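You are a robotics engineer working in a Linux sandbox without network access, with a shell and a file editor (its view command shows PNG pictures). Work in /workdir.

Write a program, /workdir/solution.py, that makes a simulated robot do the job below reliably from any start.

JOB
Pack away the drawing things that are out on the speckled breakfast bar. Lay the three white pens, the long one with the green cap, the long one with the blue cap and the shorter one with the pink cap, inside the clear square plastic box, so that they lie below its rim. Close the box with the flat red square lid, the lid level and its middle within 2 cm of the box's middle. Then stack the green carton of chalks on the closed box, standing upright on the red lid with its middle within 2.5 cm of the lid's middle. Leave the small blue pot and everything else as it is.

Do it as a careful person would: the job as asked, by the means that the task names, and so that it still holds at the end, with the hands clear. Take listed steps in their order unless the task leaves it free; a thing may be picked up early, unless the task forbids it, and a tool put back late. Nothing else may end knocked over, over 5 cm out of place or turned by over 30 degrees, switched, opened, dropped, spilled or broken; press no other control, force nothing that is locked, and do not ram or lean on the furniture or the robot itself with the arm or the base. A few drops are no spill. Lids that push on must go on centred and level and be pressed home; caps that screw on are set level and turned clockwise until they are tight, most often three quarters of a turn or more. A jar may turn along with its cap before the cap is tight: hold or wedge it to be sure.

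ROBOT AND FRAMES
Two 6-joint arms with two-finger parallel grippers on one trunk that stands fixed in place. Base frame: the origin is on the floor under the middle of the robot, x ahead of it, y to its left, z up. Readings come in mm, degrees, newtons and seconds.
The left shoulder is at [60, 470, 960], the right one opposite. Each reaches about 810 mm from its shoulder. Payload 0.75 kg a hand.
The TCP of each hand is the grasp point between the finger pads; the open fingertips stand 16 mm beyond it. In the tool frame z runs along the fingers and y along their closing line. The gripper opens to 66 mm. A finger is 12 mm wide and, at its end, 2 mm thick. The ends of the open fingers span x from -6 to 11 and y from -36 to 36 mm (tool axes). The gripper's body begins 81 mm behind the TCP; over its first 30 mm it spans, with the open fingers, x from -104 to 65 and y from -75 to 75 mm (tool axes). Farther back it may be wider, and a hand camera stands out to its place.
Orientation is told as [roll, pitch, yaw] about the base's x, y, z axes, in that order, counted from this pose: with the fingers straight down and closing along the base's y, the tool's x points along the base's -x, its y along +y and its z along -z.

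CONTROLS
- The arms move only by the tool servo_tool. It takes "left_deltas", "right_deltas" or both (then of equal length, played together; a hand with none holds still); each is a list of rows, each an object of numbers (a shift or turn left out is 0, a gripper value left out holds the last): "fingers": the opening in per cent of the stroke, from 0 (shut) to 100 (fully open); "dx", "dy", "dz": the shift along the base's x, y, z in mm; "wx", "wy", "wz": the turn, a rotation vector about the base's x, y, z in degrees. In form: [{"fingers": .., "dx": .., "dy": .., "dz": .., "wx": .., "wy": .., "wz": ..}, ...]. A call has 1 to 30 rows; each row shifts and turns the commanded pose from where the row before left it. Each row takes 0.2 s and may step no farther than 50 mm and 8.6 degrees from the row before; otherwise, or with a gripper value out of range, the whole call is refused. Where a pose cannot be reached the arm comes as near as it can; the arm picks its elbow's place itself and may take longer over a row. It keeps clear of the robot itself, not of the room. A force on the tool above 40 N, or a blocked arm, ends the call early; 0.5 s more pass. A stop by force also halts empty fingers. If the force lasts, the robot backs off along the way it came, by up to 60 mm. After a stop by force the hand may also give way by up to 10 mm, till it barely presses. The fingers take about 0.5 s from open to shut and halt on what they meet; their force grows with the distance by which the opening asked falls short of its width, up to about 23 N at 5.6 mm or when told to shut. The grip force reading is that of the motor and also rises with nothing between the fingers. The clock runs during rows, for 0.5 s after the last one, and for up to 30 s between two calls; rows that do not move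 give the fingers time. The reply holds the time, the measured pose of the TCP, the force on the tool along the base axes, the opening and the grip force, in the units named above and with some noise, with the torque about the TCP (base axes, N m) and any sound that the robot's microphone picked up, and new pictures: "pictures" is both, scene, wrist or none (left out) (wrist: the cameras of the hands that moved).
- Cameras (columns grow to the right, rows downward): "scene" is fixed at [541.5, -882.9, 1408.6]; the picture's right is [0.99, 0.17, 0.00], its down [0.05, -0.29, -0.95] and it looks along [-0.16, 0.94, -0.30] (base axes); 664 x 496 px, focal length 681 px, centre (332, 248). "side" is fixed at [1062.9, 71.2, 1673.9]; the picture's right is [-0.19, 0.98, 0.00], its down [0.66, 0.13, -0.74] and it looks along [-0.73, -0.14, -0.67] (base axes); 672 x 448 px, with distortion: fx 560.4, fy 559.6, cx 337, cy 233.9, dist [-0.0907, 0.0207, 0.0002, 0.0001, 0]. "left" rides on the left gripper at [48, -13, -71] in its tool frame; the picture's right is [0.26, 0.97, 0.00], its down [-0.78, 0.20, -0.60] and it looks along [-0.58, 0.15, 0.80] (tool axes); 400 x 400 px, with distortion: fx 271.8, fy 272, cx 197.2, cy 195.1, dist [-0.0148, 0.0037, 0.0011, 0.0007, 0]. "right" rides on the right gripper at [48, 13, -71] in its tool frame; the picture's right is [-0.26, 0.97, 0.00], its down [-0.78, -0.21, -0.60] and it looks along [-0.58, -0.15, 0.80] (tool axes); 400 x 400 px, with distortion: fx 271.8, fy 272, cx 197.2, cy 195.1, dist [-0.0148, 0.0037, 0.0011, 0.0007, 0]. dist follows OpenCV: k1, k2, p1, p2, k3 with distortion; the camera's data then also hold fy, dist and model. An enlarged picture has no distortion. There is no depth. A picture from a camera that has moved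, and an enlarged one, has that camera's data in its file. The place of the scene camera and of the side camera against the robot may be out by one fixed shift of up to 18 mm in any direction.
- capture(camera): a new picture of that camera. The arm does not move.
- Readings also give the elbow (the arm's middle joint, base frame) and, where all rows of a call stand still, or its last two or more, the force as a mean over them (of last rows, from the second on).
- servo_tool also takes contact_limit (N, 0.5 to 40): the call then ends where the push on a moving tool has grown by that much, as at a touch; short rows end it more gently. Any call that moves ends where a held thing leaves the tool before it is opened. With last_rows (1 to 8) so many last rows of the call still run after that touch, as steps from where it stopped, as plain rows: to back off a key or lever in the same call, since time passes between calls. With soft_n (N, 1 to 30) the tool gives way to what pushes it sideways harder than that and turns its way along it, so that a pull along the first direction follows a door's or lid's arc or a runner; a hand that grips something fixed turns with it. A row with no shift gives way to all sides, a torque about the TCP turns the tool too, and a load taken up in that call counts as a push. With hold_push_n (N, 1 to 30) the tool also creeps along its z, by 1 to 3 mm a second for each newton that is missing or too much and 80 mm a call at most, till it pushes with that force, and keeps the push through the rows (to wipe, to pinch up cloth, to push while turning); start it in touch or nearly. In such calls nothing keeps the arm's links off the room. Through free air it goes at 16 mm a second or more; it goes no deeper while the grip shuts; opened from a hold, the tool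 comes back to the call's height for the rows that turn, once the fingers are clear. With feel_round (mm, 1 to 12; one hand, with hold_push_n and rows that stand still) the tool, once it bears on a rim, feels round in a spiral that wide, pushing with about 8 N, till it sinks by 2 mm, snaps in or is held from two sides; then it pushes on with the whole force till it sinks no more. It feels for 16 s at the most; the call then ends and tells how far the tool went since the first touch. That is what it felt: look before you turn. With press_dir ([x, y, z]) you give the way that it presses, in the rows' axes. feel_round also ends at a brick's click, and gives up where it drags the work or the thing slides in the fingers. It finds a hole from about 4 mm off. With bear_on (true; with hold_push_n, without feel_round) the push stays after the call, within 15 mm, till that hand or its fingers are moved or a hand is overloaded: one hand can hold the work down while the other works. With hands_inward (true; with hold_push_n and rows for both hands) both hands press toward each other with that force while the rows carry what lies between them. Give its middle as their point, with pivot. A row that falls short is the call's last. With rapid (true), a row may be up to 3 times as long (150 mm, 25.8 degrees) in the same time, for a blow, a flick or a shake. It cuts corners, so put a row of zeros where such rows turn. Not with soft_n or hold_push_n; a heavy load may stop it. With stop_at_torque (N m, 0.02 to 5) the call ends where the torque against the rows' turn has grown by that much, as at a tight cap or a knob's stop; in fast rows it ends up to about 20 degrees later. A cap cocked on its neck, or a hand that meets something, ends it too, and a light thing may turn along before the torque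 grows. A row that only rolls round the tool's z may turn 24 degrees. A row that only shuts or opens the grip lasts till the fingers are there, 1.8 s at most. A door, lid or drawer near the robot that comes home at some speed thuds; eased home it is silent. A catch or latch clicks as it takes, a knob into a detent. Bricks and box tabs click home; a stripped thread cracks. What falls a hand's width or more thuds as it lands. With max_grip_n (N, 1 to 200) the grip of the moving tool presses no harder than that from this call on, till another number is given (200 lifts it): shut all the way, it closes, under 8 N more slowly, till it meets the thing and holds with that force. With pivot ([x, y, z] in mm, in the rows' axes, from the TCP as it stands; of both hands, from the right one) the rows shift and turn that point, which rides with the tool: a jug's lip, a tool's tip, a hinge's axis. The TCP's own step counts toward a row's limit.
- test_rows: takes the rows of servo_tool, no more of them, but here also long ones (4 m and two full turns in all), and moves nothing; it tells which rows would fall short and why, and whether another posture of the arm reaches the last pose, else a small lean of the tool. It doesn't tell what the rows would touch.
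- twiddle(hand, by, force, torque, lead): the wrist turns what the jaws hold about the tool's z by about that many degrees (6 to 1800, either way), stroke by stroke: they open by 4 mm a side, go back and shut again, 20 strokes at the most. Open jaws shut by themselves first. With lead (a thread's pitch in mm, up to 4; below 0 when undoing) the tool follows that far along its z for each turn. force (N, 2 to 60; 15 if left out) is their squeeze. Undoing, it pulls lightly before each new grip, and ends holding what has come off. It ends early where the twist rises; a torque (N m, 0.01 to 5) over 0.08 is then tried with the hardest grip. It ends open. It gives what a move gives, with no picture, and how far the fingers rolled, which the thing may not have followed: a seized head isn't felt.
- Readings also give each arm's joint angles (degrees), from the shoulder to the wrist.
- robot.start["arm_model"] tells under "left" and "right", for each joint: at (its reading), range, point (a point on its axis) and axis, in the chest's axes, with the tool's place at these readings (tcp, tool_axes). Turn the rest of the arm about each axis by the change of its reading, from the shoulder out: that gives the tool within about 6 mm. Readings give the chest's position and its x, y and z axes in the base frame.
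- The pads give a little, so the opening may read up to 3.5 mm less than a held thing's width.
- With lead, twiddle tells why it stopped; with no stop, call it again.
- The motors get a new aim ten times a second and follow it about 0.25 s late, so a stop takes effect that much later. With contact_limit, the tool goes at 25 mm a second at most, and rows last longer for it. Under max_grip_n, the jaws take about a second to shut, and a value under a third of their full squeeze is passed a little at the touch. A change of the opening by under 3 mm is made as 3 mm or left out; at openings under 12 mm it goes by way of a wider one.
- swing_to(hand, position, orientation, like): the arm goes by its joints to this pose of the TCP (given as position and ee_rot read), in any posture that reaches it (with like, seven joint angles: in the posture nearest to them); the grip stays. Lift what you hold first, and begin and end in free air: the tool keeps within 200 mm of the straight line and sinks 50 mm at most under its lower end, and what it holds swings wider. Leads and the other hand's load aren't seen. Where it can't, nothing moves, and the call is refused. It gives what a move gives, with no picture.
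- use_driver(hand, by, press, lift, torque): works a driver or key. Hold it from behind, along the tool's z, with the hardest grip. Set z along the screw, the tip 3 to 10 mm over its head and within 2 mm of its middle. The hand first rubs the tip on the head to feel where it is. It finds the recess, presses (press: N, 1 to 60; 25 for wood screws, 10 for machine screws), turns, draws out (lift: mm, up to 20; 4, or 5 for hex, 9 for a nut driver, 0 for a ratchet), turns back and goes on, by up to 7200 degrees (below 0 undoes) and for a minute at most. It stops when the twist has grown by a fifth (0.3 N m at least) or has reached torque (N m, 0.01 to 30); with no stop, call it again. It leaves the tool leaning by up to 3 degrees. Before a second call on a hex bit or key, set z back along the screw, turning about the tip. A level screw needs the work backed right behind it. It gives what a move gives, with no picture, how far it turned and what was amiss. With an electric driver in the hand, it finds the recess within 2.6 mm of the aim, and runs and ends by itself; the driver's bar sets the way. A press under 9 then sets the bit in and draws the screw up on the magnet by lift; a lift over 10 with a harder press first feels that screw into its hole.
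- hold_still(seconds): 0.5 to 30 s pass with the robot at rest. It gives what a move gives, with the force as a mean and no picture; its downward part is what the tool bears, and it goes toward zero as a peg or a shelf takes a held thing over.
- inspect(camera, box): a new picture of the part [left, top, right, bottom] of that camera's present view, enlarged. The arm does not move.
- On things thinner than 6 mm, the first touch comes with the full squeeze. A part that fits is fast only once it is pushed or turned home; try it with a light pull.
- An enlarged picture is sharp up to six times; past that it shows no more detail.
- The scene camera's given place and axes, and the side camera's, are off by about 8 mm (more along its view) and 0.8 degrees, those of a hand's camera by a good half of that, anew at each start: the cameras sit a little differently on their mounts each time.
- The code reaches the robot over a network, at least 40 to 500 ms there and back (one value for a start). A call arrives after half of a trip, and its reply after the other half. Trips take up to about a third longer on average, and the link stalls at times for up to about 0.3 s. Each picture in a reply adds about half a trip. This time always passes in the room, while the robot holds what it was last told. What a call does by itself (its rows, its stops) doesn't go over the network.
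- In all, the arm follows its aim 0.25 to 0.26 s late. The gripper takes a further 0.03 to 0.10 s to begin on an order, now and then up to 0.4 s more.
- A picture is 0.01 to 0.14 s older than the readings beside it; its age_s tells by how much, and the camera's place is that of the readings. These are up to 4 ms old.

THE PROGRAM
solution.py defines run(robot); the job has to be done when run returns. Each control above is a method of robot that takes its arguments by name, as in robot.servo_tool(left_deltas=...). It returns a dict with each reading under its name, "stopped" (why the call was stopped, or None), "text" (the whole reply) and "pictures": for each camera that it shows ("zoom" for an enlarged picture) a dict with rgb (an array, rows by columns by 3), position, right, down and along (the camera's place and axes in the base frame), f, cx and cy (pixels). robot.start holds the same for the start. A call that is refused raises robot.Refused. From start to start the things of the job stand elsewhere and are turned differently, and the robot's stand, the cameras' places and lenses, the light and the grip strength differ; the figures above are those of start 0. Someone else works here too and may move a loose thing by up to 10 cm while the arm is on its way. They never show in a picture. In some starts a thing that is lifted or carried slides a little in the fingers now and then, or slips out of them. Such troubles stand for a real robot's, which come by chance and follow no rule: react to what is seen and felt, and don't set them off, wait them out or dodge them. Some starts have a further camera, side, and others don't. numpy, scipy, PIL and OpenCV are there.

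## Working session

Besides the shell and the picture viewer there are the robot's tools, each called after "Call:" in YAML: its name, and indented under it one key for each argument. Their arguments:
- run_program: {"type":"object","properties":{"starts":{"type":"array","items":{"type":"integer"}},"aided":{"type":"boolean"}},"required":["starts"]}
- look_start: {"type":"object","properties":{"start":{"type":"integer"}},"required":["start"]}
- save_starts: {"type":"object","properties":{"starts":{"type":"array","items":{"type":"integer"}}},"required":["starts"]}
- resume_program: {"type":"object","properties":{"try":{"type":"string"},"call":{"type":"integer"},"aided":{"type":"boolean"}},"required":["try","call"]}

Start 0 reads:
time: 0.0
left_position: [279.5, 217.3, 1173.6]
left_ee_rot: [0.4, 0.4, 0.0]
left_wrist_force: [-0.3, 1.1, -0.6]
left_ft_torque: [-0.01, 0.02, -0.02]
left_finger_gap: 66.0
left_grasp_force: 0.0
left_joint angles: [49.0, -0.2, 0.0, 68.0, 0.1, 112.7, 48.9]
left_elbow: [98.0, 426.2, 1259.8]
right_position: [300.3, -470.1, 1158.6]
right_ee_rot: [0.1, 0.3, -0.3]
right_wrist_force: [-0.4, -0.4, -0.4]
right_ft_torque: [-0.02, -0.02, -0.03]
right_finger_gap: 66.0
right_grasp_force: 0.0
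right_joint angles: [-0.1, -19.3, 0.0, 90.7, 0.1, 108.9, 0.1]
right_elbow: [17.0, -469.9, 1263.0]
chest position: [-0.0, -0.2, 959.8]
chest axes: [[1.0, 0.0, 0.0], [0.0, 1.0, 0.0], [0.0, 0.0, 1.0]]
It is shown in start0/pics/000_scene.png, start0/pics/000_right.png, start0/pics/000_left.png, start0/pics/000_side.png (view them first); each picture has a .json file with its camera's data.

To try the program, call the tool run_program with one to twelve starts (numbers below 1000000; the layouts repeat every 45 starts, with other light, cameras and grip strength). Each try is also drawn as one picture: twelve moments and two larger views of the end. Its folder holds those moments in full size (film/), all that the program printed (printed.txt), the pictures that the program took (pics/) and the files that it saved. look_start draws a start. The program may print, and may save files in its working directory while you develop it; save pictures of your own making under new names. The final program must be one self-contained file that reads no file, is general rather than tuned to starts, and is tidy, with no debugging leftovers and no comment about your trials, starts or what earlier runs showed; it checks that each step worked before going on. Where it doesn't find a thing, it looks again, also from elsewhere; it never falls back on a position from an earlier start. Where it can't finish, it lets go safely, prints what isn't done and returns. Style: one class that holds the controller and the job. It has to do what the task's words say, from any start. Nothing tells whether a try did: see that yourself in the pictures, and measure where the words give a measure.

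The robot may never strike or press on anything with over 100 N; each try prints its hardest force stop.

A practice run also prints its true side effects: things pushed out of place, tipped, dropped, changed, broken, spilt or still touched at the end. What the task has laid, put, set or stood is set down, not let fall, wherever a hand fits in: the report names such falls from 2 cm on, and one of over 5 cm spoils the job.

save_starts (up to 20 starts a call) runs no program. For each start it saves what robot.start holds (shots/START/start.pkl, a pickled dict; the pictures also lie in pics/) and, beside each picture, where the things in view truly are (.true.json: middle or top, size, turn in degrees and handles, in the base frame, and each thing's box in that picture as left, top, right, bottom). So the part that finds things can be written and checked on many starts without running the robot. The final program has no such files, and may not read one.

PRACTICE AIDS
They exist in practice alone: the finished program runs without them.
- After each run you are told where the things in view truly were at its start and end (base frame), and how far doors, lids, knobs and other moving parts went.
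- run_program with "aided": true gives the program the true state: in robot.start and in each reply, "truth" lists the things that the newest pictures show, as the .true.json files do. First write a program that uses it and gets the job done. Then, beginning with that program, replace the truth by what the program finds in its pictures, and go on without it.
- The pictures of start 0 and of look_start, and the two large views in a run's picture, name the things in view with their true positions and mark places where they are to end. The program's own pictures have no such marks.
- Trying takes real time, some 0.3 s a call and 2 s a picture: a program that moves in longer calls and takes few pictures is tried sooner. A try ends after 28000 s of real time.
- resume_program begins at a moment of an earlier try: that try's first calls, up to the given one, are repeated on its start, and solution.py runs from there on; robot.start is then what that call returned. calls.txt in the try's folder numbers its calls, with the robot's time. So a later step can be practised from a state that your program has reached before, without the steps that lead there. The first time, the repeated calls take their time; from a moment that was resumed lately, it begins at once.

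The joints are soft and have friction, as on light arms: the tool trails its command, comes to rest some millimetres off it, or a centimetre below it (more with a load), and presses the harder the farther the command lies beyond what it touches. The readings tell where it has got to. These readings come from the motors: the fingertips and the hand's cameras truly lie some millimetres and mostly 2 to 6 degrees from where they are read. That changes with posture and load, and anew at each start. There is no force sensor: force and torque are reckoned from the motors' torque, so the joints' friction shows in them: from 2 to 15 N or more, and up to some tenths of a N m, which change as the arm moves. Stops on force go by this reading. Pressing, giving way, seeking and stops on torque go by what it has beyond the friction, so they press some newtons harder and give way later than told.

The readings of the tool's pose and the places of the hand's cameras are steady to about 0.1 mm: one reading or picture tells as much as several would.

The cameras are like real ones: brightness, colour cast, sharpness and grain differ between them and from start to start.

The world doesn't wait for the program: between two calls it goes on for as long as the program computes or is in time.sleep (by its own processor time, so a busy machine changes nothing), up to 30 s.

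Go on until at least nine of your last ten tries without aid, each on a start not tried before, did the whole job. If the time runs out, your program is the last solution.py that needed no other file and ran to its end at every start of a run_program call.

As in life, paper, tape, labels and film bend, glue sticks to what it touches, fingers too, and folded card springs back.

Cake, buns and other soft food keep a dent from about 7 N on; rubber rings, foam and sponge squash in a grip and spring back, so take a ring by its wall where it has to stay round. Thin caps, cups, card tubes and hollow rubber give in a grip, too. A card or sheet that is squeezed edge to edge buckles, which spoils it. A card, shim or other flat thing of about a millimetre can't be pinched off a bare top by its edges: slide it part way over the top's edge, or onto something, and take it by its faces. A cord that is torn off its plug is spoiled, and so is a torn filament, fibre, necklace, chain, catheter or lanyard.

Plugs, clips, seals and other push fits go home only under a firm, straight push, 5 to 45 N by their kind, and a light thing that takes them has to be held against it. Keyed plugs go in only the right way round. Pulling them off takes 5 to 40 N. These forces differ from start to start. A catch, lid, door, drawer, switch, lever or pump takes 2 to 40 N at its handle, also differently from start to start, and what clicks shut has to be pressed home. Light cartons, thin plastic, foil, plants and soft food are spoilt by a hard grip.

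```bash
cd /workdir; ls -laR . | head -60; cat start0/pics/*.json; nproc; free -g; python3 -c "import cv2, scipy, numpy; print(cv2.__version__, scipy.__version__, numpy.__version__)"; pip list 2>/dev/null
```

```text
.:
total 16
drwxr-xr-x  4 agent agent 4096 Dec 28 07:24 .
drwxr-xr-x 22 root  root  4096 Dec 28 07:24 ..
drwxr-xr-x  2 agent agent 4096 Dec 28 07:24 pics
drwxr-xr-x  3 agent agent 4096 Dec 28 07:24 start0

./pics:
total 8
drwxr-xr-x 2 agent agent 4096 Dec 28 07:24 .
drwxr-xr-x 4 agent agent 4096 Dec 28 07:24 ..

./start0:
total 12
drwxr-xr-x 3 agent agent 4096 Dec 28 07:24 .
drwxr-xr-x 4 agent agent 4096 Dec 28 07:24 ..
drwxr-xr-x 2 agent agent 4096 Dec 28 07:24 pics

./start0/pics:
total 1596
drwxr-xr-x 2 agent agent   4096 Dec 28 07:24 .
drwxr-xr-x 3 agent agent   4096 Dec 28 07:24 ..
-rw-r--r-- 1 agent agent    273 Jan  1  1970 000_left.json
-rw-r--r-- 1 agent agent 272065 Jan  1  1970 000_left.png
-rw-r--r-- 1 agent agent    276 Jan  1  1970 000_right.json
-rw-r--r-- 1 agent agent 278493 Jan  1  1970 000_right.png
-rw-r--r-- 1 agent agent    196 Jan  1  1970 000_scene.json
-rw-r--r-- 1 agent agent 584552 Jan  1  1970 000_scene.png
-rw-r--r-- 1 agent agent    272 Jan  1  1970 000_side.json
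-rw-r--r-- 1 agent agent 467901 Jan  1  1970 000_side.png
{"position": [231.4, 205.0, 1244.5], "right": [-0.2544, 0.967, 0.0088], "down": [0.7806, 0.1999, 0.5922], "along": [0.5709, 0.1575, -0.8057], "f": 271.8, "cx": 197.2, "cy": 195.1, "fy": 272.0, "dist": [-0.0148, 0.0037, 0.0011, 0.0007, 0], "model": "radial", "age_s": 0.037}{"position": [253.3, -457.3, 1229.4], "right": [0.2613, 0.9653, 0.0012], "down": [0.7781, -0.2113, 0.5915], "along": [0.5712, -0.1536, -0.8063], "f": 271.8, "cx": 197.2, "cy": 195.1, "fy": 272.0, "dist": [-0.0148, 0.0037, 0.0011, 0.0007, 0], "model": "radial", "age_s": 0.042}{"position": [541.5, -882.9, 1408.6], "right": [0.9851, 0.1723, 0.0], "down": [0.0511, -0.2924, -0.9549], "along": [-0.1645, 0.9406, -0.2969], "f": 681.4, "cx": 332.0, "cy": 248.0, "age_s": 0.062}{"position": [1062.9, 71.2, 1673.9], "right": [-0.189, 0.982, 0.0], "down": [0.6572, 0.1265, -0.7431], "along": [-0.7297, -0.1405, -0.6692], "f": 560.4, "cx": 337.0, "cy": 233.9, "fy": 559.6, "dist": [-0.0907, 0.0207, 0.0002, 0.0001, 0], "model": "radial", "age_s": 0.083}2
               total        used        free      shared  buff/cache   available
Mem:               3           0           3           0           0           3
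Swap:              0           0           0
4.12.0 1.16.1 2.3.5
```

View /workdir/start0/pics/000_scene.png

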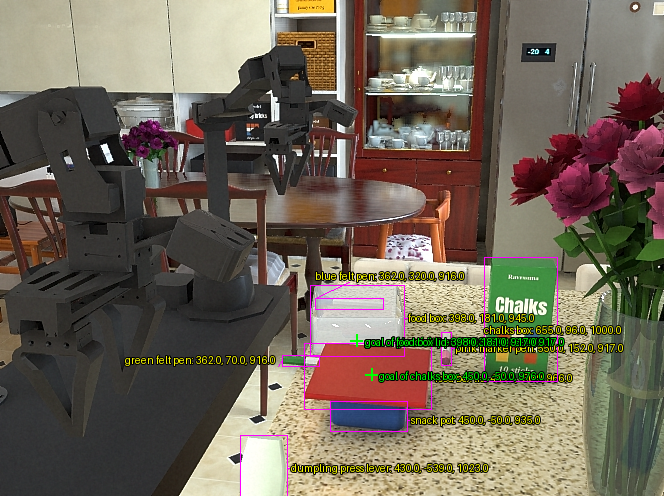

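View /workdir/start0/pics/000_side.png

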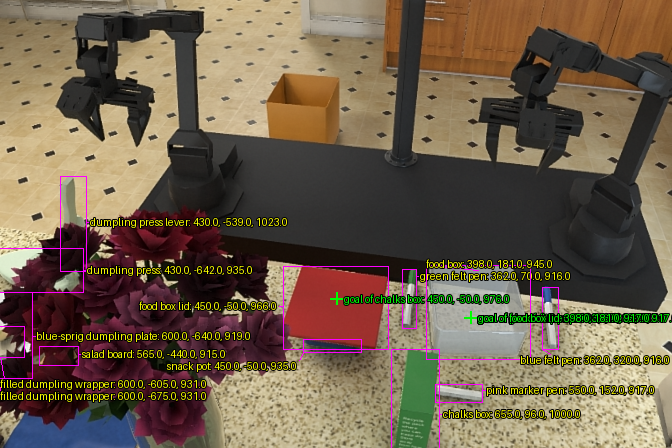

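View /workdir/start0/pics/000_left.png

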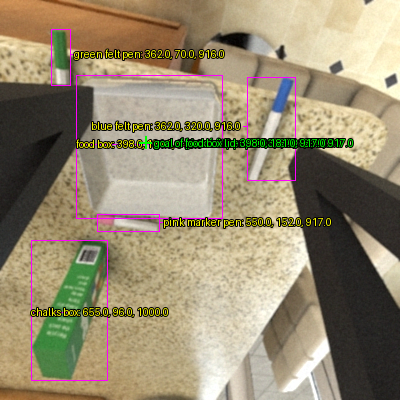

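View /workdir/start0/pics/000_right.png

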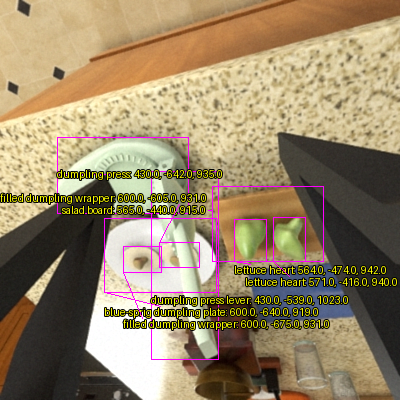

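Call:
save_starts:
  starts: [0,1,2,3,4,5,6,7,8,9,10,11,12,13,14,15,16,17,18,19]

```text
shots/0: start.pkl, pics/000_scene.true.json, pics/000_right.true.json, pics/000_left.true.json, pics/000_side.true.json
shots/1: start.pkl, pics/000_scene.true.json, pics/000_right.true.json, pics/000_left.true.json, pics/000_side.true.json
shots/2: start.pkl, pics/000_scene.true.json, pics/000_right.true.json, pics/000_left.true.json, pics/000_side.true.json
shots/3: start.pkl, pics/000_scene.true.json, pics/000_right.true.json, pics/000_left.true.json, pics/000_side.true.json
shots/4: start.pkl, pics/000_scene.true.json, pics/000_right.true.json, pics/000_left.true.json, pics/000_side.true.json
shots/5: start.pkl, pics/000_scene.true.json, pics/000_right.true.json, pics/000_left.true.json, pics/000_side.true.json
shots/6: start.pkl, pics/000_scene.true.json, pics/000_right.true.json, pics/000_left.true.json, pics/000_side.true.json
shots/7: start.pkl, pics/000_scene.true.json, pics/000_right.true.json, pics/000_left.true.json, pics/000_side.true.json
shots/8: start.pkl, pics/000_scene.true.json, pics/000_right.true.json, pics/000_left.true.json, pics/000_side.true.json
shots/9: start.pkl, pics/000_scene.true.json, pics/000_right.true.json, pics/000_left.true.json, pics/000_side.true.json
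shots/10: start.pkl, pics/000_scene.true.json, pics/000_right.true.json, pics/000_left.true.json, pics/000_side.true.json
shots/11: start.pkl, pics/000_scene.true.json, pics/000_right.true.json, pics/000_left.true.json, pics/000_side.true.json
shots/12: start.pkl, pics/000_scene.true.json, pics/000_right.true.json, pics/000_left.true.json, pics/000_side.true.json
shots/13: start.pkl, pics/000_scene.true.json, pics/000_right.true.json, pics/000_left.true.json, pics/000_side.true.json
shots/14: start.pkl, pics/000_scene.true.json, pics/000_right.true.json, pics/000_left.true.json, pics/000_side.true.json
shots/15: start.pkl, pics/000_scene.true.json, pics/000_right.true.json, pics/000_left.true.json, pics/000_side.true.json
shots/16: start.pkl, pics/000_scene.true.json, pics/000_right.true.json, pics/000_left.true.json, pics/000_side.true.json
shots/17: start.pkl, pics/000_scene.true.json, pics/000_right.true.json, pics/000_left.true.json, pics/000_side.true.json
shots/18: start.pkl, pics/000_scene.true.json, pics/000_right.true.json, pics/000_left.true.json, pics/000_side.true.json
shots/19: start.pkl, pics/000_scene.true.json, pics/000_right.true.json, pics/000_left.true.json, pics/000_side.true.json
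```

```bash
cd /workdir; ls -R shots/0; cat shots/0/pics/000_scene.true.json; echo; python3 -c "
import pickle
s=pickle.load(open('shots/0/start.pkl','rb'))
for k,v in s.items():
    if k=='pictures':
        for c,p in v.items(): print(c,{a:(b.shape if a=='rgb' else b) for a,b in p.items()})
    else: print(k,':',v)
"
```

```text
shots/0:
pics
start.pkl

shots/0/pics:
000_left.json
000_left.png
000_left.true.json
000_right.json
000_right.png
000_right.true.json
000_scene.json
000_scene.png
000_scene.true.json
000_side.json
000_side.png
000_side.true.json
{"time_s": 0.0, "things": [{"name": "green felt pen", "centre": [362.0, 70.0, 916.0], "size": [13.0, 13.0, 135.0], "yaw": 90.0, "tilt": 90, "foot_top_z": [910.0, 923.0], "box": [282, 355, 319, 366]}, {"name": "food box", "centre": [398.0, 181.0, 945.0], "size": [150.0, 150.0, 70.0], "yaw": 98.0, "tilt": 0, "foot_top_z": [910.0, 980.0], "box": [310, 285, 404, 356]}, {"name": "blue felt pen", "centre": [362.0, 320.0, 916.0], "size": [13.0, 13.0, 135.0], "yaw": 90.0, "tilt": 90, "foot_top_z": [910.0, 923.0], "box": [315, 298, 383, 309]}, {"name": "pink marker pen", "centre": [550.0, 152.0, 917.0], "size": [14.0, 14.0, 96.0], "yaw": 0.0, "tilt": 90, "foot_top_z": [910.0, 923.0], "box": [441, 332, 451, 365]}, {"name": "food box lid", "centre": [450.0, -50.0, 966.0], "size": [156.0, 156.0, 13.0], "yaw": 0.0, "tilt": 0, "foot_top_z": [960.0, 973.0], "box": [304, 343, 431, 409]}, {"name": "chalks box", "centre": [655.0, 96.0, 1000.0], "size": [90.0, 40.0, 180.0], "yaw": 0.0, "tilt": 0, "foot_top_z": [910.0, 1090.0], "box": [484, 257, 557, 381]}, {"name": "dumpling press lever", "centre": [430.0, -539.0, 1023.0], "handles": [[430.0, -508.0, 1130.0]], "moves": "turns", "axis": [-1.0, 0.0, 0.0], "pivot": [430.0, -558.0, 950.0],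 "now": 105.0, "shut_open": [0.0, 105.0], "box": [240, 435, 287, 496]}, {"name": "dumpling press", "centre": [430.0, -642.0, 935.0], "size": [121.0, 200.0, 50.0], "yaw": 0.0, "tilt": 0, "foot_top_z": [910.0, 960.0]}, {"name": "lettuce heart", "centre": [564.0, -474.0, 942.0], "size": [85.0, 50.0, 46.0], "yaw": 0.0, "tilt": 7, "foot_top_z": [914.0, 970.0]}, {"name": "lettuce heart", "centre": [571.0, -416.0, 940.0], "size": [85.0, 50.0, 46.0], "yaw": 3.0, "tilt": 26, "foot_top_z": [899.0, 982.0]}, {"name": "salad board", "centre": [565.0, -440.0, 915.0], "size": [140.0, 160.0, 10.0], "yaw": 0.0, "tilt": 0, "foot_top_z": [910.0, 920.0]}, {"name": "snack pot", "centre": [450.0, -50.0, 935.0], "size": [100.0, 100.0, 50.0], "yaw": 0.0, "tilt": 0, "foot_top_z": [910.0, 960.0], "box": [330, 401, 407, 431]}, {"name": "filled dumpling wrapper", "centre": [600.0, -605.0, 931.0], "size": [70.0, 70.0, 22.0], "yaw": 0.0, "tilt": 3, "foot_top_z": [918.0, 944.0]}, {"name": "blue-sprig dumpling plate", "centre": [600.0, -640.0, 919.0], "size": [200.0, 200.0, 19.0], "yaw": 86.0, "tilt": 0, "foot_top_z": [910.0, 929.0]}, {"name": "filled dumpling wrapper", "centre": [600.0, -675.0, 931.0], "size": [70.0, 70.0, 22.0], "yaw": 0.0, "tilt": 3, "foot_top_z": [918.0, 944.0]}]}
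stopped : None
text : time: 0.0
left_position: [279.5, 217.3, 1173.6]
left_ee_rot: [0.4, 0.4, 0.0]
left_wrist_force: [-0.3, 1.1, -0.6]
left_ft_torque: [-0.01, 0.02, -0.02]
left_finger_gap: 66.0
left_grasp_force: 0.0
left_joint angles: [49.0, -0.2, 0.0, 68.0, 0.1, 112.7, 48.9]
left_elbow: [98.0, 426.2, 1259.8]
right_position: [300.3, -470.1, 1158.6]
right_ee_rot: [0.1, 0.3, -0.3]
right_wrist_force: [-0.4, -0.4, -0.4]
right_ft_torque: [-0.02, -0.02, -0.03]
right_finger_gap: 66.0
right_grasp_force: 0.0
right_joint angles: [-0.1, -19.3, 0.0, 90.7, 0.1, 108.9, 0.1]
right_elbow: [17.0, -469.9, 1263.0]
chest position: [-0.0, -0.2, 959.8]
chest axes: [[1.0, 0.0, 0.0], [0.0, 1.0, 0.0], [0.0, 0.0, 1.0]]
time : 0.0
left_position : [279.5, 217.3, 1173.6]
left_ee_rot : [0.4, 0.4, 0.0]
left_wrist_force : [-0.3, 1.1, -0.6]
left_ft_torque : [-0.01, 0.02, -0.02]
left_finger_gap : 66.0
left_grasp_force : 0.0
left_joint angles : [49.0, -0.2, 0.0, 68.0, 0.1, 112.7, 48.9]
left_elbow : [98.0, 426.2, 1259.8]
right_position : [300.3, -470.1, 1158.6]
right_ee_rot : [0.1, 0.3, -0.3]
right_wrist_force : [-0.4, -0.4, -0.4]
right_ft_torque : [-0.02, -0.02, -0.03]
right_finger_gap : 66.0
right_grasp_force : 0.0
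right_joint angles : [-0.1, -19.3, 0.0, 90.7, 0.1, 108.9, 0.1]
right_elbow : [17.0, -469.9, 1263.0]
chest position : [-0.0, -0.2, 959.8]
chest axes : [[1.0, 0.0, 0.0], [0.0, 1.0, 0.0], [0.0, 0.0, 1.0]]
scene {'position': array([ 541.5, -882.9, 1408.6]), 'right': array([0.9851, 0.1723, 0.    ]), 'down': array([ 0.0511, -0.2924, -0.9549]), 'along': array([-0.1645,  0.9406, -0.2969]), 'f': 681.4, 'cx': 332.0, 'cy': 248.0, 'age_s': 0.062, 'rgb': (496, 664, 3)}
right {'position': array([ 253.3, -457.3, 1229.4]), 'right': array([0.2613, 0.9653, 0.0012]), 'down': array([ 0.7781, -0.2113,  0.5915]), 'along': array([ 0.5712, -0.1536, -0.8063]), 'f': 271.8, 'cx': 197.2, 'cy': 195.1, 'fy': 272.0, 'dist': array([-0.0148,  0.0037,  0.0011,  0.0007,  0.    ]), 'model': 'radial', 'age_s': 0.042, 'rgb': (400, 400, 3)}
left {'position': array([ 231.4,  205. , 1244.5]), 'right': array([-0.2544,  0.967 ,  0.0088]), 'down': array([0.7806, 0.1999, 0.5922]), 'along': array([ 0.5709,  0.1575, -0.8057]), 'f': 271.8, 'cx': 197.2, 'cy': 195.1, 'fy': 272.0, 'dist': array([-0.0148,  0.0037,  0.0011,  0.0007,  0.    ]), 'model': 'radial', 'age_s': 0.037, 'rgb': (400, 400, 3)}
side {'position': array([1062.9,   71.2, 1673.9]), 'right': array([-0.189,  0.982,  0.   ]), 'down': array([ 0.6572,  0.1265, -0.7431]), 'along': array([-0.7297, -0.1405, -0.6692]), 'f': 560.4, 'cx': 337.0, 'cy': 233.9, 'fy': 559.6, 'dist': array([-0.0907,  0.0207,  0.0002,  0.0001,  0.    ]), 'model': 'radial', 'age_s': 0.083, 'rgb': (448, 672, 3)}
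arm_model : {'left': {'at': [48.98, -0.18, 0.0, 68.02, 0.06, 112.73, 48.91], 'range': [[-175.0, 175.0], [-104.0, 70.0], [0.0, 0.0], [2.0, 178.0], [-175.0, 175.0], [-105.0, 126.0], [-175.0, 175.0]], 'point': [[60.0, 470.0, -48.0], [60.0, 470.0, 0.0], [60.0, 470.0, 0.0], [98.5, 425.8, 300.2], [220.1, 286.0, 375.6], [280.8, 216.2, 413.3], [280.1, 216.9, 308.6]], 'axis': [[0.0, 0.0, -1.0], [0.7544, 0.6564, 0.0], [0.0, 0.0, 0.0], [0.7544, 0.6564, 0.0], [-0.6079, 0.6987, -0.3772], [0.7547, 0.656, -0.001], [0.0073, -0.0068, 1.0]], 'slides': [False, False, False, False, False, False, False], 'tcp': [279.5, 217.5, 213.6], 'tool_axes': [[-1.0, 0.0007, 0.0065], [0.0008, 1.0, 0.0068], [-0.0065, 0.0068, -1.0]]}, 'right': {'at': [-0.12, -19.27, 0.0, 90.71, 0.15, 108.89, 0.15], 'range': [[-175.0, 175.0], [-104.0, 70.0], [0.0, 0.0], [2.0, 178.0], [-175.0, 175.0], [-105.0, 126.0], [-175.0, 175.0]], 'point': [[60.0, -470.0, -48.1], [60.0, -470.0, 0.0], [60.0, -470.0, 0.0], [17.2, -469.9, 302.8], [206.8, -470.3, 366.5], [301.6, -470.5, 398.3], [301.0, -470.2, 293.6]], 'axis': [[0.0, 0.0, 1.0], [0.002, 1.0, 0.0], [0.0, 0.0, 0.0], [0.002, 1.0, 0.0], [0.948, -0.0019, 0.3183], [0.0012, 1.0, 0.0025], [-0.0058, 0.0025, -1.0]], 'slides': [False, False, False, False, False, False, False], 'tcp': [300.5, -470.0, 198.6], 'tool_axes': [[-1.0, 0.0045, 0.005], [0.0046, 1.0, 0.0025], [-0.005, 0.0025, -1.0]]}}
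```

Call:
save_starts:
  starts: [20,21,22,23,24,25,26,27,28,29]

```text
shots/20: start.pkl, pics/000_scene.true.json, pics/000_right.true.json, pics/000_left.true.json, pics/000_side.true.json
shots/21: start.pkl, pics/000_scene.true.json, pics/000_right.true.json, pics/000_left.true.json, pics/000_side.true.json
shots/22: start.pkl, pics/000_scene.true.json, pics/000_right.true.json, pics/000_left.true.json, pics/000_side.true.json
shots/23: start.pkl, pics/000_scene.true.json, pics/000_right.true.json, pics/000_left.true.json, pics/000_side.true.json
shots/24: start.pkl, pics/000_scene.true.json, pics/000_right.true.json, pics/000_left.true.json, pics/000_side.true.json
shots/25: start.pkl, pics/000_scene.true.json, pics/000_right.true.json, pics/000_left.true.json, pics/000_side.true.json
shots/26: start.pkl, pics/000_scene.true.json, pics/000_right.true.json, pics/000_left.true.json, pics/000_side.true.json
shots/27: start.pkl, pics/000_scene.true.json, pics/000_right.true.json, pics/000_left.true.json, pics/000_side.true.json
shots/28: start.pkl, pics/000_scene.true.json, pics/000_right.true.json, pics/000_left.true.json, pics/000_side.true.json
shots/29: start.pkl, pics/000_scene.true.json, pics/000_right.true.json, pics/000_left.true.json, pics/000_side.true.json
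```

```bash
cd /workdir; cat > lib.py <<'E'
import pickle, json, glob, numpy as np
def truth(s):
    d={}
    for f in sorted(glob.glob(f'shots/{s}/pics/*.true.json')):
        for t in json.load(open(f))['things']:
            d.setdefault(t['name'],t)
    return d
def start(s): return pickle.load(open(f'shots/{s}/start.pkl','rb'))
E
python3 -c "
from lib import *
for s in range(30):
    d=truth(s); st=start(s)
    print(s, st['left_position'], st['right_position'], list(st['pictures']), st['pictures']['scene']['position'])
    print('    ',' | '.join(f\"{n[:10]} {d[n]['centre']} {d[n]['yaw']}\" for n in ['green felt pen','blue felt pen','pink marker pen','food box','food box lid','snack pot','chalks box'] if n in d).replace('.0',''))
"; python3 -c "
from lib import *
for s in [0,1,2,3,7]:
    d=truth(s)
    for n,t in d.items(): print(s,n,t['centre'],t.get('size'),t.get('yaw'),t.get('tilt'),t.get('foot_top_z'))
"
```

```text
0 [279.5, 217.3, 1173.6] [300.3, -470.1, 1158.6] ['scene', 'right', 'left', 'side'] [ 541.5 -882.9 1408.6]
     green felt [362, 70, 916] 90 | blue felt  [362, 320, 916] 90 | pink marke [550, 152, 917] 0 | food box [398, 181, 945] 98 | food box l [450, -50, 966] 0 | snack pot [450, -50, 935] 0 | chalks box [655, 96, 1000] 0
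1 [286.7, 209.1, 1174.2] [300.6, -469.7, 1158.6] ['scene', 'right', 'left', 'side'] [ 272.6  730.6 1264. ]
     green felt [312, 20, 916] 90 | blue felt  [312, 270, 916] 90 | pink marke [500, 102, 917] 0 | food box [386, 158, 945] -11 | food box l [400, -100, 966] 0 | snack pot [400, -100, 935] 0 | chalks box [582, 112, 1000] 0
2 [300.3, 469.8, 1170.6] [300.8, -291.7, 1174.0] ['scene', 'right', 'left', 'side'] [1468.9 1207.4 1526.4]
     green felt [312, -180, 916] 90 | blue felt  [312, 70, 916] 90 | pink marke [500, -98, 917] 0 | food box [333, -30, 945] -178 | food box l [400, -300, 966] 0 | snack pot [400, -300, 935] 0 | chalks box [690, -179, 1000] 0
3 [300.5, 470.2, 1170.4] [283.5, -308.0, 1174.3] ['scene', 'right', 'left', 'side'] [1084.2  443.6 1400.7]
     green felt [312, -230, 916] 90 | blue felt  [312, 20, 916] 90 | pink marke [500, -148, 917] 0 | food box [336, -118, 945] 167 | food box l [400, -350, 966] 0 | snack pot [400, -350, 935] 0 | chalks box [570, -238, 1000] 0
4 [300.4, 469.8, 1169.9] [285.4, -210.4, 1173.2] ['scene', 'right', 'left', 'side'] [ 558.2  819.1 1459.6]
     green felt [312, -130, 916] 90 | blue felt  [312, 120, 916] 90 | pink marke [500, -48, 917] 0 | food box [389, 11, 945] -7 | food box l [400, -250, 966] 0 | snack pot [400, -250, 935] 0 | chalks box [592, -93, 1000] 0
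5 [300.7, 470.1, 1169.8] [280.9, -215.4, 1173.8] ['scene', 'right', 'left', 'side'] [ 476.4  859.  1426.4]
     green felt [362, -180, 916] 90 | blue felt  [362, 70, 916] 90 | pink marke [550, -98, 917] 0 | food box [417, -40, 945] -175 | food box l [450, -300, 966] 0 | snack pot [450, -300, 935] 0 | chalks box [674, -122, 1000] 0
6 [300.4, 470.4, 1169.0] [296.5, -194.3, 1172.4] ['scene', 'right', 'left', 'side'] [ 298.6 -812.8 1254. ]
     green felt [312, -180, 916] 90 | blue felt  [312, 70, 916] 90 | pink marke [500, -98, 917] 0 | food box [361, -37, 945] 81 | food box l [400, -300, 966] 0 | snack pot [400, -300, 935] 0 | chalks box [667, -99, 1000] 0
7 [281.1, 216.3, 1173.3] [300.4, -470.1, 1158.6] ['scene', 'right', 'left', 'side'] [ 371.6 1097.3 1453.2]
     green felt [362, 70, 916] 90 | blue felt  [362, 320, 916] 90 | pink marke [550, 152, 917] 0 | food box [431, 180, 945] -167 | food box l [450, -50, 966] 0 | snack pot [450, -50, 935] 0 | chalks box [643, 191, 1000] 0
8 [300.6, 469.7, 1171.5] [275.7, -222.7, 1173.8] ['scene', 'right', 'left', 'side'] [ -154.1 -1059.4  1307.3]
     green felt [362, -230, 916] 90 | blue felt  [362, 20, 916] 90 | pink marke [550, -148, 917] 0 | food box [428, -110, 945] -160 | food box l [450, -350, 966] 0 | snack pot [450, -350, 935] 0 | chalks box [709, -223, 1000] 0
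9 [300.4, 469.9, 1170.6] [279.6, -217.9, 1173.2] ['scene', 'right', 'left', 'side'] [1029.3  541.3 1465.3]
     green felt [312, -180, 916] 90 | blue felt  [312, 70, 916] 90 | pink marke [500, -98, 917] 0 | food box [356, -54, 945] -36 | food box l [400, -300, 966] 0 | snack pot [400, -300, 935] 0 | chalks box [679, -126, 1000] 0
10 [300.6, 470.3, 1171.2] [307.1, -285.1, 1173.3] ['scene', 'right', 'left', 'side'] [   4.7  822.8 1294.2]
     green felt [312, -180, 916] 90 | blue felt  [312, 70, 916] 90 | pink marke [500, -98, 917] 0 | food box [343, -53, 945] 122 | food box l [400, -300, 966] 0 | snack pot [400, -300, 935] 0 | chalks box [583, -58, 1000] 0
11 [275.9, 222.2, 1173.2] [300.3, -470.6, 1158.6] ['scene', 'right', 'left', 'side'] [ 426.3  773.4 1357.8]
     green felt [362, 70, 916] 90 | blue felt  [362, 320, 916] 90 | pink marke [550, 152, 917] 0 | food box [436, 178, 945] 172 | food box l [450, -50, 966] 0 | snack pot [450, -50, 935] 0 | chalks box [726, 160, 1000] 0
12 [300.5, 469.7, 1170.9] [309.2, -350.2, 1174.2] ['scene', 'right', 'left', 'side'] [ 633.2  836.6 1356.2]
     green felt [362, -230, 916] 90 | blue felt  [362, 20, 916] 90 | pink marke [550, -148, 917] 0 | food box [451, -113, 945] -90 | food box l [450, -350, 966] 0 | snack pot [450, -350, 935] 0 | chalks box [521, -239, 1000] 0
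13 [301.4, 469.7, 1191.7] [270.7, -319.1, 1195.2] ['scene', 'right', 'left', 'side'] [ 246.5 -831.3 1364.3]
     green felt [312, -230, 916] 90 | blue felt  [312, 20, 916] 90 | pink marke [500, -148, 917] 0 | food box [390, -106, 945] -168 | food box l [400, -350, 966] 0 | snack pot [400, -350, 935] 0 | chalks box [592, -201, 1000] 0
14 [300.6, 469.5, 1169.7] [305.0, -286.2, 1174.1] ['scene', 'right', 'left', 'side'] [ 614.4  845.6 1325.2]
     green felt [312, -180, 916] 90 | blue felt  [312, 70, 916] 90 | pink marke [500, -98, 917] 0 | food box [384, -63, 945] -11 | food box l [400, -300, 966] 0 | snack pot [400, -300, 935] 0 | chalks box [570, -33, 1000] 0
15 [300.2, 469.6, 1168.7] [304.1, -287.8, 1173.4] ['scene', 'right', 'left', 'side'] [ 268.  -803.  1286.9]
     green felt [312, -180, 916] 90 | blue felt  [312, 70, 916] 90 | pink marke [500, -98, 917] 0 | food box [366, -52, 945] -164 | food box l [400, -300, 966] 0 | snack pot [400, -300, 935] 0 | chalks box [677, -102, 1000] 0
16 [306.9, 284.8, 1173.6] [300.7, -470.0, 1158.4] ['scene', 'right', 'left', 'side'] [ 438.8  832.8 1307.2]
     green felt [312, 120, 916] 90 | blue felt  [312, 370, 916] 90 | pink marke [500, 202, 917] 0 | food box [394, 257, 945] -81 | food box l [400, 0, 966] 0 | snack pot [400, 0, 935] 0 | chalks box [667, 242, 1000] 0
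17 [291.9, 201.5, 1173.6] [300.2, -469.8, 1158.5] ['scene', 'right', 'left', 'side'] [ 473.  -897.5 1391.4]
     green felt [362, 70, 916] 90 | blue felt  [362, 320, 916] 90 | pink marke [550, 152, 917] 0 | food box [400, 184, 945] 180 | food box l [450, -50, 966] 0 | snack pot [450, -50, 935] 0 | chalks box [676, 137, 1000] 0
18 [300.7, 470.6, 1170.8] [293.5, -199.0, 1173.5] ['scene', 'right', 'left', 'side'] [ 326.8 -812.8 1253.5]
     green felt [312, -180, 916] 90 | blue felt  [312, 70, 916] 90 | pink marke [500, -98, 917] 0 | food box [357, -71, 945] 175 | food box l [400, -300, 966] 0 | snack pot [400, -300, 935] 0 | chalks box [570, -21, 1000] 0
19 [285.8, 210.1, 1173.1] [301.0, -470.3, 1158.6] ['scene', 'right', 'left', 'side'] [ 284.5  776.5 1262.9]
     green felt [362, 70, 916] 90 | blue felt  [362, 320, 916] 90 | pink marke [550, 152, 917] 0 | food box [434, 197, 945] 110 | food box l [450, -50, 966] 0 | snack pot [450, -50, 935] 0 | chalks box [678, 93, 1000] 0
20 [303.5, 183.4, 1173.1] [300.5, -470.4, 1158.7] ['scene', 'right', 'left', 'side'] [ 682.2  738.5 1314.2]
     green felt [362, 70, 916] 90 | blue felt  [362, 320, 916] 90 | pink marke [550, 152, 917] 0 | food box [426, 172, 945] 90 | food box l [450, -50, 966] 0 | snack pot [450, -50, 935] 0 | chalks box [686, 69, 1000] 0
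21 [300.5, 470.4, 1170.0] [325.4, -301.6, 1173.7] ['scene', 'right', 'left', 'side'] [1081.3  498.6 1439. ]
     green felt [312, -180, 916] 90 | blue felt  [312, 70, 916] 90 | pink marke [500, -98, 917] 0 | food box [373, -53, 945] 24 | food box l [400, -300, 966] 0 | snack pot [400, -300, 935] 0 | chalks box [692, -111, 1000] 0
22 [257.7, 133.8, 1173.1] [268.4, -110.6, 1172.5] ['scene', 'right', 'left', 'side'] [ 422.3 -728.4 1329. ]
     green felt [362, -30, 916] 90 | blue felt  [362, 220, 916] 90 | pink marke [550, 52, 917] 0 | food box [399, 85, 945] 14 | food box l [450, -150, 966] 0 | snack pot [450, -150, 935] 0 | chalks box [694, 100, 1000] 0
23 [283.2, 213.6, 1173.4] [300.8, -470.4, 1158.6] ['scene', 'right', 'left', 'side'] [ 255.4 1030.9 1497.7]
     green felt [312, 20, 916] 90 | blue felt  [312, 270, 916] 90 | pink marke [500, 102, 917] 0 | food box [332, 150, 945] -100 | food box l [400, -100, 966] 0 | snack pot [400, -100, 935] 0 | chalks box [584, 136, 1000] 0
24 [305.4, 180.3, 1173.2] [300.1, -469.9, 1158.5] ['scene', 'right', 'left', 'side'] [ 576.4  675.2 1362.6]
     green felt [312, 20, 916] 90 | blue felt  [312, 270, 916] 90 | pink marke [500, 102, 917] 0 | food box [399, 169, 945] 88 | food box l [400, -100, 966] 0 | snack pot [400, -100, 935] 0 | chalks box [565, 80, 1000] 0
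25 [300.3, 470.2, 1170.8] [303.9, -183.3, 1172.8] ['scene', 'right', 'left', 'side'] [ 572.2  855.1 1373.2]
     green felt [312, -80, 916] 90 | blue felt  [312, 170, 916] 90 | pink marke [500, 2, 917] 0 | food box [363, 28, 945] -4 | food box l [400, -200, 966] 0 | snack pot [400, -200, 935] 0 | chalks box [650, 33, 1000] 0
26 [300.2, 470.7, 1170.5] [298.6, -293.5, 1173.7] ['scene', 'right', 'left', 'side'] [ 408.1  908.6 1247.7]
     green felt [312, -180, 916] 90 | blue felt  [312, 70, 916] 90 | pink marke [500, -98, 917] 0 | food box [388, -37, 945] 9 | food box l [400, -300, 966] 0 | snack pot [400, -300, 935] 0 | chalks box [641, -193, 1000] 0
27 [301.0, 470.3, 1197.5] [292.5, -300.0, 1200.2] ['scene', 'right', 'left', 'side'] [ 932.8  667.7 1302. ]
     green felt [312, -230, 916] 90 | blue felt  [312, 20, 916] 90 | pink marke [500, -148, 917] 0 | food box [335, -96, 945] -2 | food box l [400, -350, 966] 0 | snack pot [400, -350, 935] 0 | chalks box [559, -248, 1000] 0
28 [284.8, 210.9, 1173.8] [300.2, -470.4, 1158.4] ['scene', 'right', 'left', 'side'] [ 933.6  503.8 1312.4]
     green felt [312, 20, 916] 90 | blue felt  [312, 270, 916] 90 | pink marke [500, 102, 917] 0 | food box [358, 163, 945] 83 | food box l [400, -100, 966] 0 | snack pot [400, -100, 935] 0 | chalks box [621, 37, 1000] 0
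29 [300.3, 470.1, 1171.6] [306.6, -285.3, 1174.2] ['scene', 'right', 'left', 'side'] [ 943.6  629.4 1432.5]
     green felt [312, -180, 916] 90 | blue felt  [312, 70, 916] 90 | pink marke [500, -98, 917] 0 | food box [350, -62, 945] 157 | food box l [400, -300, 966] 0 | snack pot [400, -300, 935] 0 | chalks box [639, -77, 1000] 0
0 green felt pen [362.0, 70.0, 916.0] [13.0, 13.0, 135.0] 90.0 90 [910.0, 923.0]
0 food box [398.0, 181.0, 945.0] [150.0, 150.0, 70.0] 98.0 0 [910.0, 980.0]
0 blue felt pen [362.0, 320.0, 916.0] [13.0, 13.0, 135.0] 90.0 90 [910.0, 923.0]
0 pink marker pen [550.0, 152.0, 917.0] [14.0, 14.0, 96.0] 0.0 90 [910.0, 923.0]
0 food box lid [450.0, -50.0, 966.0] [156.0, 156.0, 13.0] 0.0 0 [960.0, 973.0]
0 chalks box [655.0, 96.0, 1000.0] [90.0, 40.0, 180.0] 0.0 0 [910.0, 1090.0]
0 dumpling press lever [430.0, -539.0, 1023.0] None None None None
0 dumpling press [430.0, -642.0, 935.0] [121.0, 200.0, 50.0] 0.0 0 [910.0, 960.0]
0 lettuce heart [564.0, -474.0, 942.0] [85.0, 50.0, 46.0] 0.0 7 [914.0, 970.0]
0 salad board [565.0, -440.0, 915.0] [140.0, 160.0, 10.0] 0.0 0 [910.0, 920.0]
0 snack pot [450.0, -50.0, 935.0] [100.0, 100.0, 50.0] 0.0 0 [910.0, 960.0]
0 filled dumpling wrapper [600.0, -605.0, 931.0] [70.0, 70.0, 22.0] 0.0 3 [918.0, 944.0]
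0 blue-sprig dumpling plate [600.0, -640.0, 919.0] [200.0, 200.0, 19.0] 86.0 0 [910.0, 929.0]
1 green felt pen [312.0, 20.0, 916.0] [13.0, 13.0, 135.0] 90.0 90 [910.0, 923.0]
1 food box [386.0, 158.0, 945.0] [150.0, 150.0, 70.0] -11.0 0 [910.0, 980.0]
1 blue felt pen [312.0, 270.0, 916.0] [13.0, 13.0, 135.0] 90.0 90 [910.0, 923.0]
1 pink marker pen [500.0, 102.0, 917.0] [14.0, 14.0, 96.0] 0.0 90 [910.0, 923.0]
1 food box lid [400.0, -100.0, 966.0] [156.0, 156.0, 13.0] 0.0 0 [960.0, 973.0]
1 chalks box [582.0, 112.0, 1000.0] [90.0, 40.0, 180.0] 0.0 0 [910.0, 1090.0]
1 dumpling press lever [380.0, -589.0, 1023.0] None None None None
1 lettuce heart [514.0, -524.0, 942.0] [85.0, 50.0, 46.0] 0.0 7 [914.0, 970.0]
1 dumpling press [380.0, -692.0, 935.0] [121.0, 200.0, 50.0] 0.0 0 [910.0, 960.0]
1 salad board [515.0, -490.0, 915.0] [140.0, 160.0, 10.0] 0.0 0 [910.0, 920.0]
1 filled dumpling wrapper [550.0, -655.0, 931.0] [70.0, 70.0, 22.0] 0.0 3 [918.0, 944.0]
1 blue-sprig dumpling plate [550.0, -690.0, 919.0] [200.0, 200.0, 19.0] 86.0 0 [910.0, 929.0]
1 snack pot [400.0, -100.0, 935.0] [100.0, 100.0, 50.0] 0.0 0 [910.0, 960.0]
2 green felt pen [312.0, -180.0, 916.0] [13.0, 13.0, 135.0] 90.0 90 [910.0, 923.0]
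2 food box [333.0, -30.0, 945.0] [150.0, 150.0, 70.0] -178.0 0 [910.0, 980.0]
2 blue felt pen [312.0, 70.0, 916.0] [13.0, 13.0, 135.0] 90.0 90 [910.0, 923.0]
2 pink marker pen [500.0, -98.0, 917.0] [14.0, 14.0, 96.0] 0.0 90 [910.0, 923.0]
2 food box lid [400.0, -300.0, 966.0] [156.0, 156.0, 13.0] 0.0 0 [960.0, 973.0]
2 chalks box [690.0, -179.0, 1000.0] [90.0, 40.0, 180.0] 0.0 0 [910.0, 1090.0]
2 snack pot [400.0, -300.0, 935.0] [100.0, 100.0, 50.0] 0.0 0 [910.0, 960.0]
2 bunch of chrysanthemums [690.0, -431.0, 1142.0] [261.0, 280.0, 437.0] 0.0 0 [924.0, 1361.0]
3 green felt pen [312.0, -230.0, 916.0] [13.0, 13.0, 135.0] 90.0 90 [910.0, 923.0]
3 food box [336.0, -118.0, 945.0] [150.0, 150.0, 70.0] 167.0 0 [910.0, 980.0]
3 blue felt pen [312.0, 20.0, 916.0] [13.0, 13.0, 135.0] 90.0 90 [910.0, 923.0]
3 pink marker pen [500.0, -148.0, 917.0] [14.0, 14.0, 96.0] 0.0 90 [910.0, 923.0]
3 food box lid [400.0, -350.0, 966.0] [156.0, 156.0, 13.0] 0.0 0 [960.0, 973.0]
3 chalks box [570.0, -238.0, 1000.0] [90.0, 40.0, 180.0] 0.0 0 [910.0, 1090.0]
3 snack pot [400.0, -350.0, 935.0] [100.0, 100.0, 50.0] 0.0 0 [910.0, 960.0]
7 green felt pen [362.0, 70.0, 916.0] [13.0, 13.0, 135.0] 90.0 90 [910.0, 923.0]
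7 food box [431.0, 180.0, 945.0] [150.0, 150.0, 70.0] -167.0 0 [910.0, 980.0]
7 blue felt pen [362.0, 320.0, 916.0] [13.0, 13.0, 135.0] 90.0 90 [910.0, 923.0]
7 pink marker pen [550.0, 152.0, 917.0] [14.0, 14.0, 96.0] 0.0 90 [910.0, 923.0]
7 food box lid [450.0, -50.0, 966.0] [156.0, 156.0, 13.0] 0.0 0 [960.0, 973.0]
7 chalks box [643.0, 191.0, 1000.0] [90.0, 40.0, 180.0] 0.0 0 [910.0, 1090.0]
7 dumpling press lever [430.0, -539.0, 1023.0] None None None None
7 dumpling press [430.0, -642.0, 935.0] [121.0, 200.0, 50.0] 0.0 0 [910.0, 960.0]
7 lettuce heart [564.0, -474.0, 942.0] [85.0, 50.0, 46.0] 0.0 7 [914.0, 970.0]
7 salad board [565.0, -440.0, 915.0] [140.0, 160.0, 10.0] 0.0 0 [910.0, 920.0]
7 snack pot [450.0, -50.0, 935.0] [100.0, 100.0, 50.0] 0.0 0 [910.0, 960.0]
7 filled dumpling wrapper [600.0, -605.0, 931.0] [70.0, 70.0, 22.0] 0.0 3 [918.0, 944.0]
7 blue-sprig dumpling plate [600.0, -640.0, 919.0] [200.0, 200.0, 19.0] 86.0 0 [910.0, 929.0]
```

```bash
cd /workdir; mkdir -p v; cat > mont.py <<'E'
import sys, cv2, numpy as np
def mont(files, cols, out, w=None, labels=None):
    ims=[cv2.imread(f) if isinstance(f,str) else f for f in files]
    if w: ims=[cv2.resize(i,(w,int(i.shape[0]*w/i.shape[1])),interpolation=cv2.INTER_AREA if w<i.shape[1] else cv2.INTER_CUBIC) for i in ims]
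    H=max(i.shape[0] for i in ims); W=max(i.shape[1] for i in ims)
    rows=(len(ims)+cols-1)//cols
    M=np.zeros((rows*H,cols*W,3),np.uint8)
    for k,i in enumerate(ims):
        r,c=divmod(k,cols); M[r*H:r*H+i.shape[0],c*W:c*W+i.shape[1]]=i
        l=labels[k] if labels else (files[k][-26:] if isinstance(files[k],str) else str(k))
        cv2.putText(M,str(l),(c*W+3,r*H+14),0,0.45,(0,0,0),3); cv2.putText(M,str(l),(c*W+3,r*H+14),0,0.45,(0,255,255),1)
    cv2.imwrite(out,M)
if __name__=='__main__':
    mont(sys.argv[4:],int(sys.argv[1]),sys.argv[3],int(sys.argv[2]) or None)
E
python3 mont.py 4 480 v/a.png $(for i in 0 1 2 3 4 5 6 8 9 10 12 13; do echo shots/$i/pics/000_scene.png; done)
python3 mont.py 4 480 v/b.png $(for i in 0 1 2 3 4 5 6 8 9 10 12 13; do echo shots/$i/pics/000_side.png; done)
python3 mont.py 4 400 v/c.png $(for i in 0 1 7 16 22; do echo shots/$i/pics/000_left.png; done; for i in 22 2 3 4 9 12 13; do echo shots/$i/pics/000_right.png; done)
```

```text
(no output)
```

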